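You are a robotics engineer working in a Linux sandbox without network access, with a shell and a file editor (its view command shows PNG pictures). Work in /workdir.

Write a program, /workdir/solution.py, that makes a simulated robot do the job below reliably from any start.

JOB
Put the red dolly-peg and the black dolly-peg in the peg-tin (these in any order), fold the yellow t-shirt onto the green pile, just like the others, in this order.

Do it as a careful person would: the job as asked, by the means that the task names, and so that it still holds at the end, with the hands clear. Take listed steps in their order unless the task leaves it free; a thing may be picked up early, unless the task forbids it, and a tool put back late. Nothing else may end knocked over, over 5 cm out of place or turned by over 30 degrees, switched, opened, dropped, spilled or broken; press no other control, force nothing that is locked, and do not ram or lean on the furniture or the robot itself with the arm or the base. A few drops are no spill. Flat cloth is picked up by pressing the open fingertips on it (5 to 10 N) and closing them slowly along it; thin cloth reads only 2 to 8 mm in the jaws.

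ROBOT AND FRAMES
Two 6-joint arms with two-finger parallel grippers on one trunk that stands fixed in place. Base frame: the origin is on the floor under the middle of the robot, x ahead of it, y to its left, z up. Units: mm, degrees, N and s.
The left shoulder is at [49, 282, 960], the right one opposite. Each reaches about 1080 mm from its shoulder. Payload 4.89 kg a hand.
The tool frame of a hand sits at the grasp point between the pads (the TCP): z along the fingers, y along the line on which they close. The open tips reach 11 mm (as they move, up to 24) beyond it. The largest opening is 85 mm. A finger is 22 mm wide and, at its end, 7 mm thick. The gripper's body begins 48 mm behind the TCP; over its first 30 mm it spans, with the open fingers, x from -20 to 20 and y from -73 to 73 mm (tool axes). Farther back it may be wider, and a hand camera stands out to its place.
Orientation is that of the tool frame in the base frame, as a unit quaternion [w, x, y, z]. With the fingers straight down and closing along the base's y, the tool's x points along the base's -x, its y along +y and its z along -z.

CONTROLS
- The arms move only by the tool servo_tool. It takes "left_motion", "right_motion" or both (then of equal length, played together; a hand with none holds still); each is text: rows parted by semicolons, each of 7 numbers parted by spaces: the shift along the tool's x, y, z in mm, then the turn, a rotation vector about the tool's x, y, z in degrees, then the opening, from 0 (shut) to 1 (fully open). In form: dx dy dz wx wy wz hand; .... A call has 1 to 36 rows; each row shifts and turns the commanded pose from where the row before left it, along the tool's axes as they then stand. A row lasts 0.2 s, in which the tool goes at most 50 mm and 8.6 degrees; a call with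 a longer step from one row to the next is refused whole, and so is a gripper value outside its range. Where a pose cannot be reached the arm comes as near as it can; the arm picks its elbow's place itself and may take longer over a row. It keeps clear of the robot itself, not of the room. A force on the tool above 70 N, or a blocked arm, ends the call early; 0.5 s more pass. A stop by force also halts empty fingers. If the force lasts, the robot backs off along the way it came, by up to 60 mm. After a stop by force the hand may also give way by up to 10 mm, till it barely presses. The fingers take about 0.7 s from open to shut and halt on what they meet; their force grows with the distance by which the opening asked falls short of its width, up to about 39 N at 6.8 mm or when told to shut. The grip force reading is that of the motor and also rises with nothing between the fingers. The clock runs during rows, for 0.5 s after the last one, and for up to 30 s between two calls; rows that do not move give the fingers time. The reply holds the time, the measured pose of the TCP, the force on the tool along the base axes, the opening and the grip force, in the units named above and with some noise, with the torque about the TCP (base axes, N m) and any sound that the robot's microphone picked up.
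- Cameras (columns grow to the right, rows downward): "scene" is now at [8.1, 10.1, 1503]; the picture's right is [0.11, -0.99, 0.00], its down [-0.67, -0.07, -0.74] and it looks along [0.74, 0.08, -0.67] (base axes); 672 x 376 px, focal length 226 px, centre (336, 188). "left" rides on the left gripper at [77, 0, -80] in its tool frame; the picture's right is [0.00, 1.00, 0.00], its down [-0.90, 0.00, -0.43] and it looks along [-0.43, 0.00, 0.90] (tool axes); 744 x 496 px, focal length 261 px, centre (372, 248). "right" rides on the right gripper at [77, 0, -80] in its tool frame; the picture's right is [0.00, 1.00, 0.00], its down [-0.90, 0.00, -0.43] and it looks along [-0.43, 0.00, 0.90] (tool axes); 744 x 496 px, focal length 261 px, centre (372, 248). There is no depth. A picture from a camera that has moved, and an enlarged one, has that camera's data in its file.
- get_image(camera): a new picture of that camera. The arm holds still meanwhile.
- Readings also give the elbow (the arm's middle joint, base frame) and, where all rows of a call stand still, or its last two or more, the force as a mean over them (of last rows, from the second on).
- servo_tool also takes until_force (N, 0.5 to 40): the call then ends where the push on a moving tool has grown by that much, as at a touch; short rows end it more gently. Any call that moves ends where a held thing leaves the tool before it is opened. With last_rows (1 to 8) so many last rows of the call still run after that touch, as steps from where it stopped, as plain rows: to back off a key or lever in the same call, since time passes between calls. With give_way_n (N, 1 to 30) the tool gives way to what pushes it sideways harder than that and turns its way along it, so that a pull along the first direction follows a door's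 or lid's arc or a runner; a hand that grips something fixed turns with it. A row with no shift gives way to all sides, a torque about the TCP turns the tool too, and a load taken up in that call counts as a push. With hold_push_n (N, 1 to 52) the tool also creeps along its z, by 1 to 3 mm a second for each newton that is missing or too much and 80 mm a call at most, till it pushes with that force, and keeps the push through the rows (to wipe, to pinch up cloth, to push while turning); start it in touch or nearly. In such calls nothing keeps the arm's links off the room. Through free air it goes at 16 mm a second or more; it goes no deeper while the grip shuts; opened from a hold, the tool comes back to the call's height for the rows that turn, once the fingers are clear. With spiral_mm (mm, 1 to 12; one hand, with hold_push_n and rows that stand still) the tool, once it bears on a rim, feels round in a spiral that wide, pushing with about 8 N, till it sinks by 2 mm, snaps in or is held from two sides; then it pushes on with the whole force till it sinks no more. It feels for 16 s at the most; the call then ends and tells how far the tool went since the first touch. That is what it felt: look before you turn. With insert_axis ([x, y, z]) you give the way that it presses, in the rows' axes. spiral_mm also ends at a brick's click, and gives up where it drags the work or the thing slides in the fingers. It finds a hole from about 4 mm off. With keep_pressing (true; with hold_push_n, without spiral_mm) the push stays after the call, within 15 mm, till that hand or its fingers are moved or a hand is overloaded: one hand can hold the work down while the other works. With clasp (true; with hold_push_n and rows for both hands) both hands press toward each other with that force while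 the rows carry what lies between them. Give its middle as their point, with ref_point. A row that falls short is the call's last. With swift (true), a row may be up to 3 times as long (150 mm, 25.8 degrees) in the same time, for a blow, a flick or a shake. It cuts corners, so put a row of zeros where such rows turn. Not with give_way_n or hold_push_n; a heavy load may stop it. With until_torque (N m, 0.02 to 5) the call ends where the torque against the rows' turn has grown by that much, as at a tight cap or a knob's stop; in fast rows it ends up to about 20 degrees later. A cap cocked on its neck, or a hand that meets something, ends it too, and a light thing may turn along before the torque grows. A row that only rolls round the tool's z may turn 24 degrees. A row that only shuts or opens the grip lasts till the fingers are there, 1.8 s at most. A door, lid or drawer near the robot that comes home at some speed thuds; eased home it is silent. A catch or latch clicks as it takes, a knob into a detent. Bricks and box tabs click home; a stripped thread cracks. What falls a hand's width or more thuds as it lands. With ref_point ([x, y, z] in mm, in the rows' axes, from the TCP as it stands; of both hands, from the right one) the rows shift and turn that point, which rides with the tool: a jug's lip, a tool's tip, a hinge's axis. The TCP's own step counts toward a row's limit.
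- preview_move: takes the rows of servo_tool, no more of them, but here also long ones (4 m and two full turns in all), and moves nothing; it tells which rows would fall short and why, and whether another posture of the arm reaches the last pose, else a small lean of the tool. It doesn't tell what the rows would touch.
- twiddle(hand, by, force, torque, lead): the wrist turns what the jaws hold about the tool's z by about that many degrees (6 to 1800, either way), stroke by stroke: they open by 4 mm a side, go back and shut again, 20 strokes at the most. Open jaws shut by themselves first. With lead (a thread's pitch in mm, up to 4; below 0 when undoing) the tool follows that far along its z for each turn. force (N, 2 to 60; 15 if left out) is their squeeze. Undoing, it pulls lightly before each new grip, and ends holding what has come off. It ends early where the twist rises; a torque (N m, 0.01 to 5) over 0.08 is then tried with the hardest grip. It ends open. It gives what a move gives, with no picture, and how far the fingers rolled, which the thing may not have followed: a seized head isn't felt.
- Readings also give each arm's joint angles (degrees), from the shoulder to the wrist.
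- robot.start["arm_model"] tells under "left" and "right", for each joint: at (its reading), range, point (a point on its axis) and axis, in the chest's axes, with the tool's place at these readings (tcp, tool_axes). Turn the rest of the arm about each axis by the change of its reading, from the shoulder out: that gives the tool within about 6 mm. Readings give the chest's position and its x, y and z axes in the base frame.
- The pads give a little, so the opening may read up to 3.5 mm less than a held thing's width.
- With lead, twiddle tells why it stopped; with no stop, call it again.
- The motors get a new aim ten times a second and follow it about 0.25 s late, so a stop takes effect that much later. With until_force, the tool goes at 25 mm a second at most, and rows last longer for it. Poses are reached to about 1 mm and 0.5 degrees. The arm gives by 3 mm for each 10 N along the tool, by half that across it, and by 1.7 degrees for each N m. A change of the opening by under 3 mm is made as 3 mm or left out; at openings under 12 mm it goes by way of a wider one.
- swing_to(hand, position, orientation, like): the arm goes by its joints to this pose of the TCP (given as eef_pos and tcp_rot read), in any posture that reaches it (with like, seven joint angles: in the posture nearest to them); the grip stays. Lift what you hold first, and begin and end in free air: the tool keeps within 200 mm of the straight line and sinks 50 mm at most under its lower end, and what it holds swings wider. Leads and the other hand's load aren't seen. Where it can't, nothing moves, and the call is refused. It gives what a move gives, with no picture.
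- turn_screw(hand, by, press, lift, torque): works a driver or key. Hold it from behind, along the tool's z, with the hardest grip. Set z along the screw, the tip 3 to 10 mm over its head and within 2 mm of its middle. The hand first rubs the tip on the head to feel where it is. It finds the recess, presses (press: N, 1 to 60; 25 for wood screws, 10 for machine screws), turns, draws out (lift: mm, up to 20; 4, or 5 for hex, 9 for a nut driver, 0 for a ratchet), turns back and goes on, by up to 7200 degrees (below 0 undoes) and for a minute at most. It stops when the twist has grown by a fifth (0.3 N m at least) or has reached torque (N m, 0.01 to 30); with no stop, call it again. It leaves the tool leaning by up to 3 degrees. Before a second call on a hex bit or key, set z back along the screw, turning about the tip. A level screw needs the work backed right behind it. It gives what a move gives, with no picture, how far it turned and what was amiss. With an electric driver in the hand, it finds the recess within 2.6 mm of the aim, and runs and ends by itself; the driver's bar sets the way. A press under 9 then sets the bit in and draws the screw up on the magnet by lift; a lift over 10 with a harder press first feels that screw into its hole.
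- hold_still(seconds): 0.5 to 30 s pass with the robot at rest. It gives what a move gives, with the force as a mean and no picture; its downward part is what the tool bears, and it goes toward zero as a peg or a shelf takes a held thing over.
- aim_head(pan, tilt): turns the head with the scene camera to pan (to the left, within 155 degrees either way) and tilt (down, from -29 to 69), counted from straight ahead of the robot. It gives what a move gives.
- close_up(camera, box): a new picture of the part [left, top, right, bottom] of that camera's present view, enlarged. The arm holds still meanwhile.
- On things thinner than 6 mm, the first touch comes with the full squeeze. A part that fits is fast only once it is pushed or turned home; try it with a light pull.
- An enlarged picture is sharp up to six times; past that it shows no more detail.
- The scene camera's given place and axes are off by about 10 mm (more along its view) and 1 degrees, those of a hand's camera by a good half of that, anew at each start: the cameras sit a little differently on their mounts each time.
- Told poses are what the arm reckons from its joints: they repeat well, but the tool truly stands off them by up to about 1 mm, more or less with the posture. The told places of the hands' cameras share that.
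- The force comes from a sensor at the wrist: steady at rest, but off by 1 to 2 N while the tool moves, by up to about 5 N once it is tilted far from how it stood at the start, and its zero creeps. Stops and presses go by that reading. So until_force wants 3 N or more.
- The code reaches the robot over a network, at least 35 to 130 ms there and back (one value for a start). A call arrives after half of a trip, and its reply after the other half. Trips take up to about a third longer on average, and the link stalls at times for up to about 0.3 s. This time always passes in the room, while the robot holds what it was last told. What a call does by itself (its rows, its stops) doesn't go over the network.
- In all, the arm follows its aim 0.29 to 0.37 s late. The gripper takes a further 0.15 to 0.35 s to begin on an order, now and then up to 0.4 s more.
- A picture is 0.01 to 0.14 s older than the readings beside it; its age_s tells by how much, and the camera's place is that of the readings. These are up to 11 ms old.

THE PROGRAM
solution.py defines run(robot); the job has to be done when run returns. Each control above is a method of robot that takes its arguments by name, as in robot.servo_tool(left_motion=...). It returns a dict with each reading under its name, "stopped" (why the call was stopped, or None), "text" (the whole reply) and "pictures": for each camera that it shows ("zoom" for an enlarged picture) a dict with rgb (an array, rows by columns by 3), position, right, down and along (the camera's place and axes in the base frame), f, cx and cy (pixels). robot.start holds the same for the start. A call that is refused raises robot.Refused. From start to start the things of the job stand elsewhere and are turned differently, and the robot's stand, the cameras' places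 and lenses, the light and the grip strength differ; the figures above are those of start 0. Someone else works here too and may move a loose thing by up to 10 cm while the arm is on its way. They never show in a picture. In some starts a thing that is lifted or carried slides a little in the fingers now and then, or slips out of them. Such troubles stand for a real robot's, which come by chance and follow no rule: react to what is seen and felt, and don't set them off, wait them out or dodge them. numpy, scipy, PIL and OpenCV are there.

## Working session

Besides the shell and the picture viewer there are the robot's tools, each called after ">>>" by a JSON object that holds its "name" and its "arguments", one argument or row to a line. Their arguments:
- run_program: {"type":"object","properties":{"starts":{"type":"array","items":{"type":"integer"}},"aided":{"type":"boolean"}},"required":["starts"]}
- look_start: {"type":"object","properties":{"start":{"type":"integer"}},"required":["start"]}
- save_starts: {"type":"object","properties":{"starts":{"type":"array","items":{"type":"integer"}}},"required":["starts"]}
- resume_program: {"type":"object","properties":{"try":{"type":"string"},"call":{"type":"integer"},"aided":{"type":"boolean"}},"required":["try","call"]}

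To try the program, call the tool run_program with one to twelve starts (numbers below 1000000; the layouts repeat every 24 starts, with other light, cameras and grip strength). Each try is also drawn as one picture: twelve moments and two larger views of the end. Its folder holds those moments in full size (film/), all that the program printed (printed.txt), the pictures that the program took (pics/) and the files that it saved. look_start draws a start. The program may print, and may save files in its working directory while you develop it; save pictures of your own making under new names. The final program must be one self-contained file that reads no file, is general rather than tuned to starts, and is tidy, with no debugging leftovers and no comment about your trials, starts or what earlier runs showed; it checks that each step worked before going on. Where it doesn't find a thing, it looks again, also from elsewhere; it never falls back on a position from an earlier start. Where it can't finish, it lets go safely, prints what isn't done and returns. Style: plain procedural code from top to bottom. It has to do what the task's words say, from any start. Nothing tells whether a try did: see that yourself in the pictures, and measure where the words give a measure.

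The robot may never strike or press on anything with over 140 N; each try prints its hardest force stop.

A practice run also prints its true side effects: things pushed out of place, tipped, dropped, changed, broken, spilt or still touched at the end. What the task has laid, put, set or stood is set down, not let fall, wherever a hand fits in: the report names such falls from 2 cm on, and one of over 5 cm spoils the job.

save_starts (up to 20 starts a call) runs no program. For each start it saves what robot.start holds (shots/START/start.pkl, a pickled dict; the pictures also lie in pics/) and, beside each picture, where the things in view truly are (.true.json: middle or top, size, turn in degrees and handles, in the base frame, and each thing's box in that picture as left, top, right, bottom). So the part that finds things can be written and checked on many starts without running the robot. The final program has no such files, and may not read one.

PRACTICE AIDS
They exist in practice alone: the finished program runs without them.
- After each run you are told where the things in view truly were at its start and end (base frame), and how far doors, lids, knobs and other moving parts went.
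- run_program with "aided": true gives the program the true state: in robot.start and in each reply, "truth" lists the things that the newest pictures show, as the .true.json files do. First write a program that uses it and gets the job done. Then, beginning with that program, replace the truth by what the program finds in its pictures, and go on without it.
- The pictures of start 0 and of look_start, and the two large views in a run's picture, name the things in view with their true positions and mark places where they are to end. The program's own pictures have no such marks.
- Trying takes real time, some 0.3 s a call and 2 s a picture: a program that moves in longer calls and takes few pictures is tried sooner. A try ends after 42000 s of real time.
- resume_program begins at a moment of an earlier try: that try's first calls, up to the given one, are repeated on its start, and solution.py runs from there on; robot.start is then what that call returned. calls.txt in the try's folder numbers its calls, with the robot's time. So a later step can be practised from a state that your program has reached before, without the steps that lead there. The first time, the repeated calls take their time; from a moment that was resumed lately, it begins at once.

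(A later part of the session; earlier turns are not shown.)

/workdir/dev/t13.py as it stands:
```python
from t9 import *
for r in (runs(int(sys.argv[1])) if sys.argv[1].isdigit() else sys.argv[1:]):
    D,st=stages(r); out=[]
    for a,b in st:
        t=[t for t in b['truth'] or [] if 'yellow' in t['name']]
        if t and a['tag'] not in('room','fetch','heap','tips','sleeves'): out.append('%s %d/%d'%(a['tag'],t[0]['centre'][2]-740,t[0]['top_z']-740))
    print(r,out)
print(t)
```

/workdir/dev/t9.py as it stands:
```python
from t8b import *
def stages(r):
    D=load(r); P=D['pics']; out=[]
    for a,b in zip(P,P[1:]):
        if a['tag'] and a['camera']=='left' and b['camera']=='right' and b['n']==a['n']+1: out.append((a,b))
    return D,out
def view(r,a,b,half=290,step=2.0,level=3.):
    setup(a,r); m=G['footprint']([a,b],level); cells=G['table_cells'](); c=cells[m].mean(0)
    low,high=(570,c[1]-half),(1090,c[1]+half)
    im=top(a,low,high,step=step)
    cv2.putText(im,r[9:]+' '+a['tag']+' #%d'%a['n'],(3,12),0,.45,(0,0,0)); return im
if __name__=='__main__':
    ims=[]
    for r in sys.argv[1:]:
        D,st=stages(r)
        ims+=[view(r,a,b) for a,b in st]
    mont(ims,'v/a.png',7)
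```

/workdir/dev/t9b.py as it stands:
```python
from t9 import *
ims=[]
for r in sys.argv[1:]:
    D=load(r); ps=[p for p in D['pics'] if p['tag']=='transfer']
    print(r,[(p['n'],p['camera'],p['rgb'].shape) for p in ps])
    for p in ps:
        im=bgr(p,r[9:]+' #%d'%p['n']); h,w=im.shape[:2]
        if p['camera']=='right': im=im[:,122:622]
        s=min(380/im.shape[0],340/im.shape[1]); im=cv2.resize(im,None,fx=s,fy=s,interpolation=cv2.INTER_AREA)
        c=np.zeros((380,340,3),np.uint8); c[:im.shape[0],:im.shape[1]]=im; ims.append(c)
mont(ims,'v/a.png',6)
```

View /workdir/v/a.png

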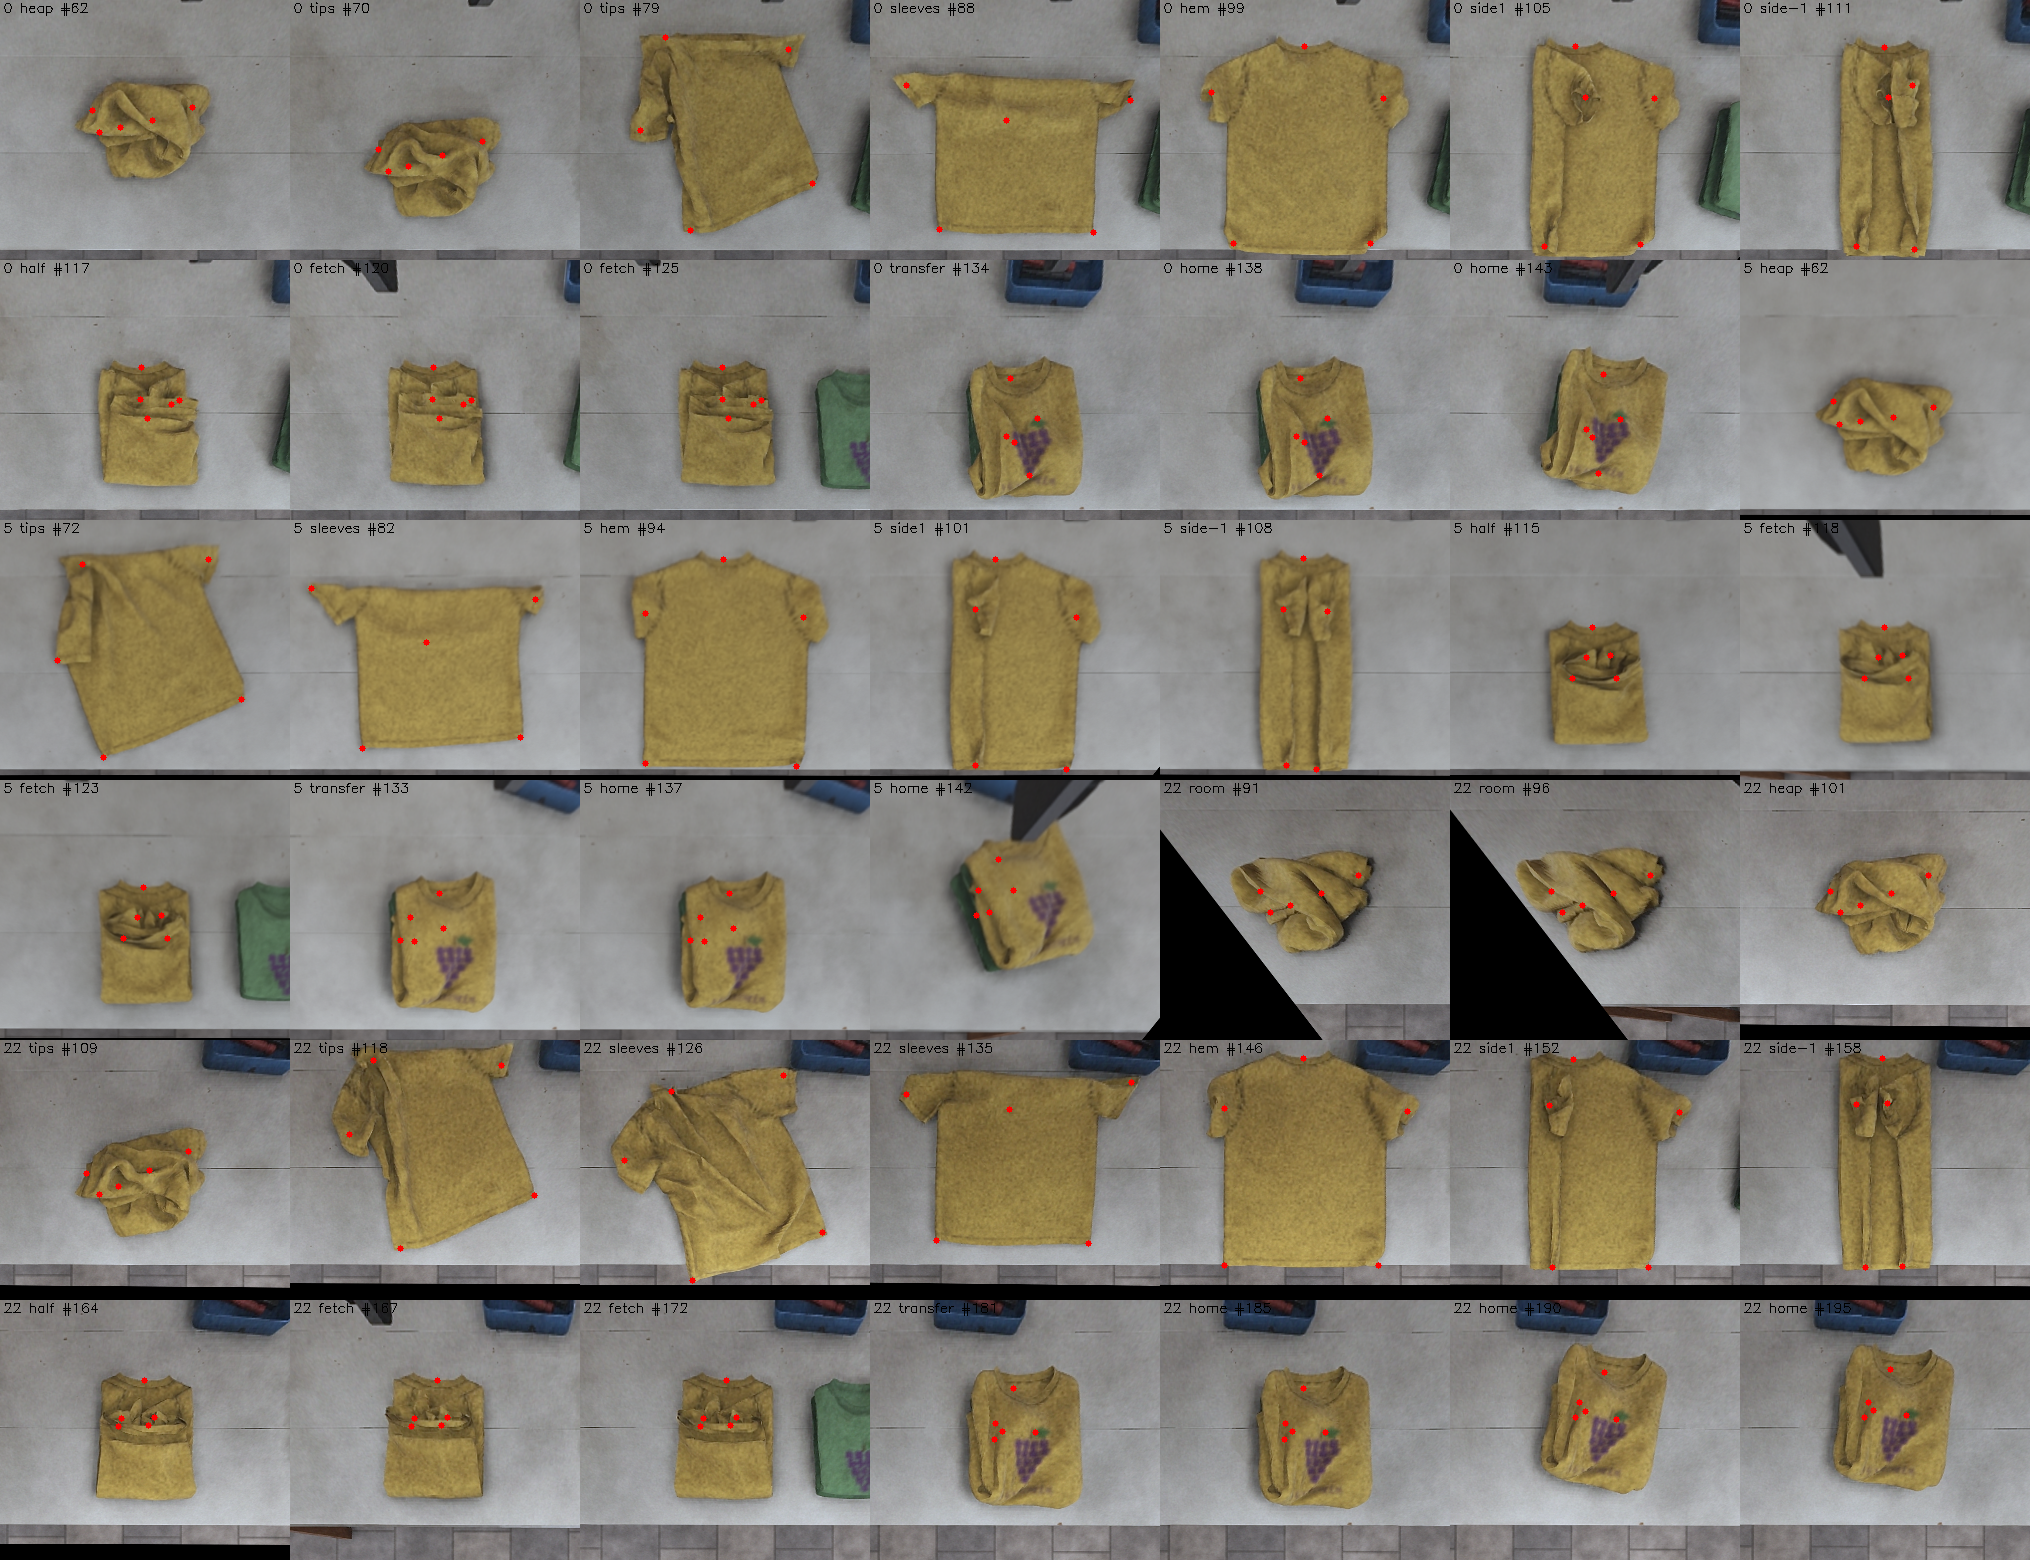

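```bash
cd /workdir && python3 dev/t12.py 013_start0 013_start5 013_start22 && python3 dev/t13.py 13 | cut -c1-330; cat runs/013_start5/log.txt | sed -n '/== hem/,$p' | cut -c1-230 | head -90
```

```text
013_start0 ['hem 5/29', 'side1 6/29', 'side-1 8/43', 'half 13/48', 'transfer 57/91', 'home 57/91', 'home 57/91']
013_start1 ['hem 4/26', 'side1 6/38', 'side-1 8/37', 'half 15/56', 'turn 14/50', 'transfer 52/81', 'home 52/81', 'home 52/81']
013_start3 ['hem 5/27', 'side1 6/41', 'side-1 8/41', 'half 14/50', 'turn 15/47', 'transfer 14/42', 'transfer 14/42', 'home 14/42', 'home 23/75', 'home 22/76', 'home 23/77', 'home 23/77']
013_start5 ['hem 5/29', 'side1 6/31', 'side-1 8/31', 'half 13/53', 'transfer 55/80', 'home 55/80', 'home 55/79']
013_start9 ['hem 5/27', 'side1 6/38', 'side-1 8/34', 'transfer 58/98', 'home 58/98', 'home 58/99', 'home 58/99']
013_start10 ['hem 17/58', 'hem 5/28', 'side1 6/36', 'side-1 8/36']
013_start13 ['hem 5/28', 'side1 6/32', 'side-1 8/35', 'half 14/50', 'turn 11/40', 'transfer 56/85', 'home 56/85', 'home 56/85']
013_start19 ['hem 6/49', 'side1 7/49', 'side-1 8/37', 'half 13/49', 'transfer 52/83', 'home 52/83', 'home 52/83', 'home 52/83']
013_start20 ['hem 5/31', 'side1 6/36', 'side-1 8/34', 'half 14/55', 'turn 12/44', 'transfer 47/76', 'home 47/76', 'home 47/76']
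013_start22 ['hem 5/33', 'side1 7/36', 'side-1 8/37', 'half 13/46', 'transfer 54/80', 'home 54/80', 'home 54/81', 'home 54/81']
[{'name': 'yellow harvest t-shirt', 'centre': [818.0, -241.0, 794.0], 'corners': [[935.0, -347.0, 785.0], [948.0, -172.0, 803.0], [739.0, -141.0, 798.0], [711.0, -316.0, 800.0]], 'top_z': 821.0, 'own_corners': [[886.0, -214.0, 791.0], [859.0, -290.0, 786.0], [855.0, -207.0, 783.0], [869.0, -225.0, 796.0]], 'lies_open': 0.31, 'ne
   == hem
   cost 133.6 [[635.1, 128.6], [656.5, -180.2]] {'left': ([655.0, 112.0], 50, 0), 'right': ([673.0, -160.0], -38, 0)}
#84 t=137.8 real 8 rows 5 {'swift': True} l [654.7, 112.4, 833.5] F[0.6, -0.2, 0.5] w33.6 g0 r [671.7, -159.9, 833.5] F[0.6, -0.5, -0.5] w33.3 g0 
#85 t=142.0 real 101 rows 14  l [654.7, 111.7, 766.5] F[0.9, -1.5, 4.0] w4.5 g5 r [672.5, -159.2, 766.0] F[1.3, 0.2, 3.2] w2.0 g39 
#86 t=144.0 real 64 rows 3  r [672.0, -159.2, 771.9] F[-0.1, 0.2, -0.4] w42.8 g0 
#87 t=151.7 real 252 rows 11  r [672.4, -159.2, 765.8] F[0.9, 1.2, 2.4] w2.8 g39 
#88 t=158.1 real 213 rows 2  l [654.7, 111.7, 766.9] F[0.8, -0.5, 0.9] w4.5 g4 
#89 t=160.7 real 232 rows 9 {'swift': True} l [718.9, 133.8, 1235.0] F[0.1, -0.6, -0.5] w4.5 g4 r [719.2, -134.4, 1235.0] F[-0.4, 0.3, -0.3] w2.5 g39 
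#90 t=162.2 real 137 rows 27 {'until_force': 3.2} l [719.1, 146.3, 1234.5] F[0.5, -2.3, 0.1] w4.5 g5 r [719.1, -146.9, 1234.6] F[0.5, 2.4, -0.4] w2.5 g39 stopped in row 5 (left hand): the force on the tool changed by as much as wa
#91 close_up scene {'centre': [728, -4, 1022], 'top_z': 1227, 'own_corners': [[715, -143, 1222], [714, 153, 1196], [702, 167, 879], [695, -173, 900]], 'lies_open': 0.14, 'neck': [731, -4, 831]}
   lay (array([620.,   0.]), np.float64(180.0)) 284.9 375.2 True
#92 t=170.0 real 593 rows 30  l [619.7, 146.3, 833.2] F[0.2, 0.1, -0.5] w34.4 g0 r [619.6, -144.6, 833.7] F[0.7, 0.5, -0.7] w34.4 g0 
#93 t=172.0 real 5 rows 6 {'swift': True} l [730.3, 151.6, 1129.8] F[-0.4, 0.0, 0.0] w85.1 g0 r [729.8, -150.7, 1130.8] F[1.8, 0.1, 0.6] w85.1 g0 
#94 get_image left {'centre': [816, -1, 745], 'top_z': 769, 'own_corners': [[598, -143, 752], [603, 158, 742], [903, 158, 741], [896, -158, 741]], 'lies_open': 0.91, 'neck': [1011, 2, 742]}
#95 get_image right {'centre': [816, -1, 745], 'top_z': 769, 'own_corners': [[598, -143, 752], [603, 158, 742], [903, 158, 741], [896, -158, 741]], 'lies_open': 0.91, 'neck': [1011, 2, 742]}
   fit [580.8, 0.8, 359.6, -0.0, 319.2, 15.1] 1.7 6.0 0
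   == side1
   side 1 187.1 {'right': ([614.0, 145.0], 0, 0), 'left': ([926.0, 167.0], 0, 26)}
#96 t=174.8 real 6 rows 7 {'swift': True} l [925.8, 170.8, 833.1] F[0.4, 0.2, 0.6] w29.7 g0 r [613.4, 143.9, 833.0] F[1.0, -0.5, 0.2] w30.0 g0 
#97 t=179.3 real 157 rows 14  l [926.4, 170.6, 768.4] F[-0.8, -1.4, 8.2] w5.3 g5 r [614.2, 143.4, 765.4] F[0.0, -0.2, 4.2] w3.9 g6 
#98 t=181.9 real 132 rows 2  l [926.0, 170.7, 769.2] F[0.5, 0.3, 2.3] w3.6 g39 r [614.1, 143.2, 766.2] F[0.7, 0.2, 0.9] w2.8 g39 
#99 t=185.8 real 150 rows 12  l [896.3, 0.7, 846.1] F[-0.7, -1.1, 0.4] w27.7 g0 r [612.5, -13.5, 836.5] F[1.2, 0.0, 0.1] w27.7 g0 
#100 t=188.0 real 9 rows 6 {'swift': True} l [730.2, 149.7, 1129.6] F[0.5, -0.9, 0.3] w85.1 g0 r [729.2, -151.5, 1130.5] F[2.0, 0.3, 0.3] w85.1 g0 
#101 get_image left {'centre': [816, -22, 746], 'top_z': 771, 'own_corners': [[592, -139, 752], [600, 43, 762], [911, 44, 763], [895, -158, 741]], 'lies_open': 0.71, 'neck': [1012, 3, 742]}
#102 get_image right {'centre': [816, -22, 746], 'top_z': 771, 'own_corners': [[592, -139, 752], [600, 43, 762], [911, 44, 763], [895, -158, 741]], 'lies_open': 0.71, 'neck': [1012, 3, 742]}
   True [[-147.5, -150.9, -156.4, -192.5, -180.1], [89.9, 93.1, 91.7, 88.3, 89.7]]
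   == side-1
   side -1 185.5 {'left': ([614.0, -125.0], 0, 0), 'right': ([924.0, -167.0], 0, 26)}
#103 t=190.7 real 7 rows 7 {'swift': True} l [613.6, -122.0, 831.2] F[0.2, -0.5, 0.3] w30.0 g0 r [922.4, -169.1, 833.1] F[-0.3, 0.1, -0.1] w30.0 g0 
#104 t=194.9 real 140 rows 14  l [614.7, -120.8, 766.1] F[1.3, -0.3, 9.7] w4.8 g7 r [923.5, -169.2, 766.4] F[-0.1, 0.8, 4.9] w5.3 g6 
#105 t=197.3 real 110 rows 2  l [614.7, -120.7, 767.2] F[0.6, -0.3, 0.7] w3.6 g39 r [923.2, -168.8, 767.6] F[0.2, 0.0, -0.1] w3.6 g39 
#106 t=201.0 real 145 rows 12  l [614.4, -1.5, 835.5] F[2.3, 0.1, 0.0] w28.3 g0 r [896.0, -5.6, 846.6] F[4.1, 0.5, 1.9] w27.7 g0 
#107 t=203.1 real 14 rows 6 {'swift': True} l [729.8, 116.1, 1130.2] F[0.3, -0.1, 0.6] w84.8 g0 r [729.4, -185.5, 1130.2] F[2.1, -0.2, 0.9] w85.1 g0 
#108 get_image left {'centre': [816, -3, 748], 'top_z': 771, 'own_corners': [[592, -26, 764], [600, 34, 762], [911, 40, 764], [907, -47, 760]], 'lies_open': 0.51, 'neck': [1013, 0, 742]}
#109 get_image right {'centre': [816, -3, 748], 'top_z': 771, 'own_corners': [[592, -26, 764], [600, 34, 762], [911, 40, 764], [907, -47, 760]], 'lies_open': 0.51, 'neck': [1013, 0, 742]}
   True [[-87.4, -92.3, -92.3, -88.6, -87.2], [82.5, 86.8, 85.6, 84.2, 86.8]]
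   == half
   half 9.2 434.6 -2.7 -0.7 139.4 165.8 {'right': ([612.0, -66.0], 90, 24), 'left': ([612.0, 62.0], -90, 24)}
#110 t=208.2 real 10 rows 7 {'swift': True} l [612.1, 69.7, 835.8] F[0.5, 0.5, 0.7] w33.9 g0 r [610.8, -71.5, 836.2] F[0.4, -0.1, -0.1] w34.4 g0 
#111 t=217.2 real 235 rows 14  l [613.2, 70.4, 769.0] F[0.8, 0.2, 6.2] w4.5 g39 r [610.6, -71.5, 767.9] F[-0.1, -0.6, 2.9] w4.8 g10 
#112 t=218.7 real 55 rows 2  r [610.5, -71.5, 767.9] F[-0.1, -0.5, 2.7] w3.6 g39 
#113 t=224.2 real 257 rows 22  l [808.4, 97.7, 845.9] F[2.4, 0.4, -0.2] w28.0 g0 r [807.7, -97.8, 846.5] F[-2.1, -0.4, -1.9] w27.7 g0 
#114 t=226.8 real 23 rows 9 {'swift': True} l [730.1, 147.8, 1129.8] F[0.4, -0.3, 0.0] w85.1 g0 r [729.5, -154.0, 1130.0] F[1.1, 0.2, 0.5] w85.1 g0 
#115 get_image left {'centre': [745, 1, 753], 'top_z': 793, 'own_corners': [[819, -27, 762], [815, 20, 771], [774, 48, 758], [773, -39, 758]], 'lies_open': 0.29, 'neck': [875, 8, 742]}
#116 get_image right {'centre': [745, 1, 753], 'top_z': 793, 'own_corners': [[819, -27, 762], [815, 20, 771], [774, 48, 758], [773, -39, 758]], 'lies_open': 0.29, 'neck': [875, 8, 742]}
   packet [642.6, -2.4, 361.9, 0.0, 233.5, 171.6]
   == fetch
#117 t=230.4 real 7 rows 8 {'swift': True} l [611.7, -202.9, 1127.2] F[0.4, 0.1, 0.4] w85.1 g0 r [728.7, -638.9, 1132.6] F[2.2, 0.5, 0.3] w85.1 g0 
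#118 get_image left {'centre': [745, 1, 753], 'top_z': 793, 'own_corners': [[819, -27, 762], [815, 20, 771], [774, 48, 758], [773, -39, 758]], 'lies_open': 0.29, 'neck': [875, 8, 742]}
#119 get_image right {'centre': [745, 1, 753], 'top_z': 793, 'own_corners': [[819, -27, 762], [815, 20, 771], [774, 48, 758], [773, -39, 758]], 'lies_open': 0.29, 'neck': [875, 8, 742]}
   pile [837.7, -490.5, 18.5, 225.8, 179.6, 38.8] [([849.0, -488.0, 771.0], -71.0), ([847.0, -482.0, 750.0], -74.0)]
   push 1.0 right 22.0 1 [-97.7, 238.1] -18.5 13.1 -10.7
#120 t=234.8 real 9 rows 12 {'swift': True} l [541.0, 610.7, 1134.3] F[0.1, 0.1, 0.2] w85.1 g0 r [886.5, -609.6, 865.7] F[-0.7, -0.3, 0.1] w85.1 g0 
#121 t=239.8 real 19 rows 21  r [749.4, -384.2, 865.7] F[-0.4, 0.1, -1.0] w85.1 g0 
#122 t=242.7 real 7 rows 11 {'swift': True} l [722.5, -95.7, 1127.2] F[0.0, 0.0, 0.0] w85.1 g0 r [728.6, -403.6, 1132.6] F[1.2, 0.3, 0.6] w85.1 g0 
#123 get_image left {'centre': [745, 1, 753], 'top_z': 793, 'own_corners': [[819, -27, 762], [815, 20, 771], [774, 48, 758], [773, -39, 758]], 'lies_open': 0.29, 'neck': [875, 8, 742]}
#124 get_image right {'centre': [745, 1, 753], 'top_z': 793, 'own_corners': [[819, -27, 762], [815, 20, 771], [774, 48, 758], [773, -39, 758]], 'lies_open': 0.29, 'neck': [875, 8, 742]}
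   pile [755.9, -266.0, 1.3, 216.7, 178.9, 38.8] [([763.0, -267.0, 771.0], -89.0), ([765.0, -265.0, 750.0], -89.0)]
   == transfer
   relay [642.6, -2.4, 361.9, 0.0, 233.5, 171.6] [639.2, -268.5, 1.3, 0.0] -0.6 194.3 {'left': ([671.0, -81.0], 2, 24), 'right': ([817.0, -77.0], 2, 0)}
#125 t=247.1 real 9 rows 7 {'swift': True} l [662.6, -78.0, 835.4] F[-0.1, -0.4, 0.3] w36.4 g0 r [815.4, -77.4, 834.4] F[0.9, 0.2, -0.2] w36.1 g0 
#126 t=252.1 real 154 rows 14  l [662.4, -78.0, 772.4] F[0.3, 0.7, 11.2] w4.5 g39 r [815.8, -79.0, 768.2] F[0.7, -0.1, 5.0] w4.5 g12 
#127 t=254.1 real 75 rows 2  r [815.3, -79.1, 768.9] F[0.8, -1.0, 2.4] w3.6 g39 
#128 t=259.2 real 197 rows 21  l [651.4, -396.2, 989.2] F[-0.1, -0.4, -0.3] w3.9 g39 r [814.5, -403.6, 989.0] F[0.1, 0.0, 0.4] w3.6 g39 
#129 close_up scene {'centre': [738, -366, 877], 'top_z': 989, 'own_corners': [[818, -384, 940], [793, -291, 796], [767, -202, 792], [770, -395, 933]], 'lies_open': 0.25, 'neck': [868, -382, 879]}
#130 get_image left {'centre': [738, -366, 877], 'top_z': 989, 'own_corners': [[818, -384, 940], [793, -291, 796], [767, -202, 792], [770, -395, 933]], 'lies_open': 0.25, 'neck': [868, -382, 879]}
#131 t=264.2 real 178 rows 17  l [626.5, -130.5, 864.2] F[2.2, 0.2, -0.9] w33.9 g0 r [808.4, -127.1, 869.6] F[3.1, -0.8, 1.3] w34.4 g0 
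#132 t=267.2 real 8 rows 7 {'swift': True} l [714.8, -102.1, 1127.0] F[0.2, -0.3, 0.4] w84.8 g0 r [729.2, -416.3, 1131.7] F[1.1, 0.4, 0.6] w85.1 g0 
#133 get_image left {'centre': [735, -262, 795], 'top_z': 820, 'own_corners': [[816, -217, 790], [794, -283, 786], [770, -198, 783], [767, -225, 796]], 'lies_open': 0.29, 'neck': [863, -275, 783]}
#134 get_image right {'centre': [735, -262, 795], 'top_z': 820, 'own_corners': [[816, -217, 790], [794, -283, 786], [770, -198, 783], [767, -225, 796]], 'lies_open': 0.29, 'neck': [863, -275, 783]}
   packet [633.7, -263.1, -0.8, 0.0, 233.5, 177.7]
   final [5.5, -122.1] -2.1 [233.5, 177.7]
#135 close_up scene {'centre': [735, -262, 795], 'top_z': 820, 'own_corners': [[816, -217, 790], [794, -283, 786], [770, -198, 783], [767, -225, 796]], 'lies_open': 0.29, 'neck': [863, -275, 783]}
   == home
#136 t=268.7 real 3 rows 1  l [714.8, -102.1, 1126.9] F[0.1, -0.6, 0.4] w84.8 g0 r [729.2, -416.2, 1131.8] F[1.1, 0.4, 0.6] w85.1 g0 
#137 get_image left {'centre': [735, -262, 795], 'top_z': 820, 'own_corners': [[816, -217, 790], [794, -283, 786], [770, -198, 783], [767, -225, 796]], 'lies_open': 0.29, 'neck': [863, -275, 783]}
#138 get_image right {'centre': [735, -262, 795], 'top_z': 820, 'own_corners': [[816, -217, 790], [794, -283, 786], [770, -198, 783], [767, -225, 796]], 'lies_open': 0.29, 'neck': [863, -275, 783]}
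   pile [755.9, -266.0, 1.3, 216.7, 178.9, 38.8] [([763.0, -267.0, 771.0], -89.0), ([765.0, -265.0, 750.0], -89.0)]
   push 1.0 right 22.0 1 [81.8, -224.5] 17.2 10.1 -26.1
#139 t=272.1 real 9 rows 11 {'swift': True} l [540.5, 611.3, 1134.1] F[0.1, -0.4, 0.2] w84.8 g0 r [726.1, -141.5, 864.6] F[1.7, 0.3, 0.6] w85.1 g0 
#140 t=276.9 real 71 rows 20  r [770.4, -377.2, 865.8] F[2.2, -1.0, 0.8] w85.1 g0 
#141 t=280.2 real 9 rows 12 {'swift': True} l [611.1, -204.9, 1126.1] F[-0.2, -0.6, 0.4] w84.8 g0 r [728.6, -640.6, 1133.3] F[1.3, -0.3, -0.5] w85.1 g0 
#142 get_image left {'centre': [806, -485, 795], 'top_z': 819, 'own_corners': [[870, -417, 790], [869, -487, 786], [820, -414, 783], [825, -440, 796]], 'lies_open': 0.29, 'neck': [932, -458, 783]}
#143 get_image right {'centre': [806, -485, 795], 'top_z': 819, 'own_corners': [[870, -417, 790], [869, -487, 786], [820, -414, 783], [825, -440, 796]], 'lies_open': 0.29, 'neck': [932, -458, 783]}
   pile [831.0, -477.1, 18.3, 216.7, 178.9, 38.8] [([834.0, -480.0, 771.0], -72.0), ([833.0, -473.0, 750.0], -69.0)]
#144 t=284.8 real 12 rows 12 {'swift': True} l [540.9, 611.3, 1133.9] F[0.2, -0.5, -0.2] w84.8 g0 r [539.0, -609.3, 1133.5] F[-0.1, -0.5, 0.2] w85.1 g0 
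#145 close_up scene {'centre': [806, -485, 795], 'top_z': 819, 'own_corners': [[870, -417, 790], [869, -487, 786], [820, -414, 783], [825, -440, 796]], 'lies_open': 0.29, 'neck': [932, -458, 783]}
```

View /workdir/v/a.png

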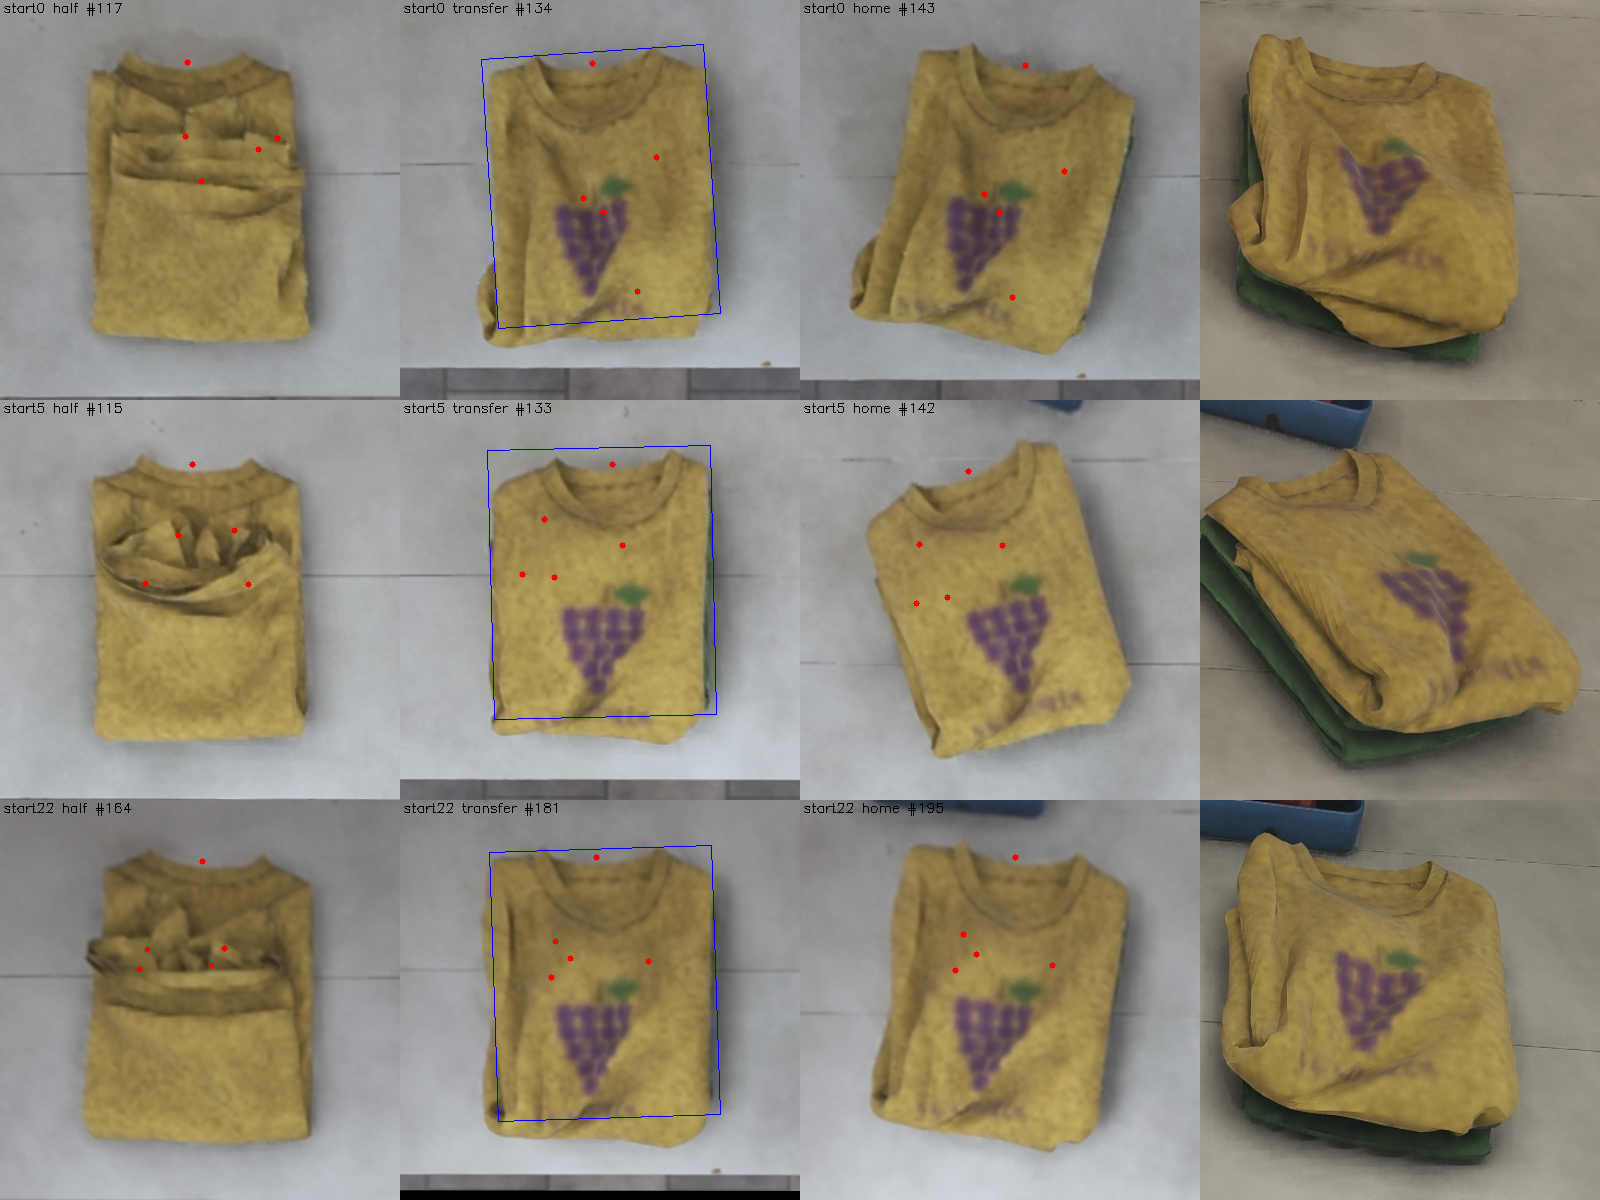

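```bash
cd /workdir && python3 dev/t9b.py 013_start9 013_start5 013_start22 && cat runs/013_start9/log.txt | sed -n '/== transfer/,/== home/p' | cut -c1-260
```

```text
013_start9 [(120, 'scene', (376, 672, 3)), (121, 'left', (496, 744, 3)), (124, 'left', (496, 744, 3)), (125, 'right', (496, 744, 3)), (126, 'scene', (376, 672, 3))]
013_start5 [(129, 'scene', (376, 672, 3)), (130, 'left', (496, 744, 3)), (133, 'left', (496, 744, 3)), (134, 'right', (496, 744, 3)), (135, 'scene', (376, 672, 3))]
013_start22 [(177, 'scene', (376, 672, 3)), (178, 'left', (496, 744, 3)), (181, 'left', (496, 744, 3)), (182, 'right', (496, 744, 3)), (183, 'scene', (376, 672, 3))]
   == transfer
   stack 3.8 427.1 3.6 297.6 {'right': ([969.0, -66.0], 4, 0), 'left': ([970.0, 57.0], -81, 22)}
#116 t=215.4 real 16 rows 8 {'swift': True} l [969.1, 72.0, 837.6] F[-3.3, 0.7, 0.6] w43.7 g0 r [964.7, -68.4, 836.2] F[0.9, -0.1, 0.3] w44.4 g0 
#117 t=224.4 real 371 rows 14  l [969.1, 73.5, 770.4] F[-3.0, 0.5, 3.0] w7.6 g7 r [964.1, -68.0, 770.2] F[-0.4, 0.7, 4.0] w7.6 g4 
#118 t=230.3 real 197 rows 2  l [969.0, 73.7, 770.3] F[-3.5, 0.7, 3.2] w7.1 g7 r [963.7, -68.4, 770.1] F[0.4, 1.1, 3.5] w6.9 g7 
#119 t=236.5 real 188 rows 26  l [653.6, -187.2, 1212.5] F[-2.0, -0.1, 0.5] w6.9 g7 r [658.8, -321.8, 1214.4] F[0.4, 1.0, 0.7] w6.9 g7 
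#120 close_up scene {'centre': [631, -264, 1052], 'top_z': 1210, 'own_corners': [[586, -304, 841], [599, -182, 826], [580, -230, 1132], [590, -308, 1141]], 'lies_open': 0.13, 'neck': [686, -263, 1174]}
#121 get_image left {'centre': [631, -264, 1052], 'top_z': 1210, 'own_corners': [[586, -305, 841], [598, -184, 826], [580, -229, 1132], [589, -308, 1142]], 'lies_open': 0.13, 'neck': [686, -263, 1174]}
#122 t=247.9 real 533 rows 28  l [681.8, -191.6, 881.9] F[0.3, -0.4, -0.8] w33.6 g0 r [661.3, -323.0, 882.3] F[1.6, 0.0, 0.2] w33.6 g0 
#123 t=250.0 real 21 rows 7 {'swift': True} l [723.0, -96.8, 1129.8] F[-0.6, 0.1, -0.1] w85.1 g0 r [731.1, -402.9, 1132.6] F[0.4, 0.5, 0.3] w85.1 g0 
#124 get_image left {'centre': [714, -258, 798], 'top_z': 838, 'own_corners': [[633, -321, 753], [651, -159, 778], [670, -227, 790], [662, -301, 790]], 'lies_open': 0.22, 'neck': [724, -256, 812]}
#125 get_image right {'centre': [714, -258, 798], 'top_z': 838, 'own_corners': [[633, -321, 753], [651, -159, 778], [670, -227, 790], [662, -301, 790]], 'lies_open': 0.22, 'neck': [724, -256, 812]}
   packet [649.1, -254.2, 0.5, 0.0, 162.4, 191.8]
   final [3.8, -113.0] -2.3 [162.4, 191.8]
#126 close_up scene {'centre': [714, -258, 798], 'top_z': 838, 'own_corners': [[633, -321, 753], [651, -159, 778], [670, -227, 790], [662, -301, 790]], 'lies_open': 0.22, 'neck': [724, -256, 812]}
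   == home
```

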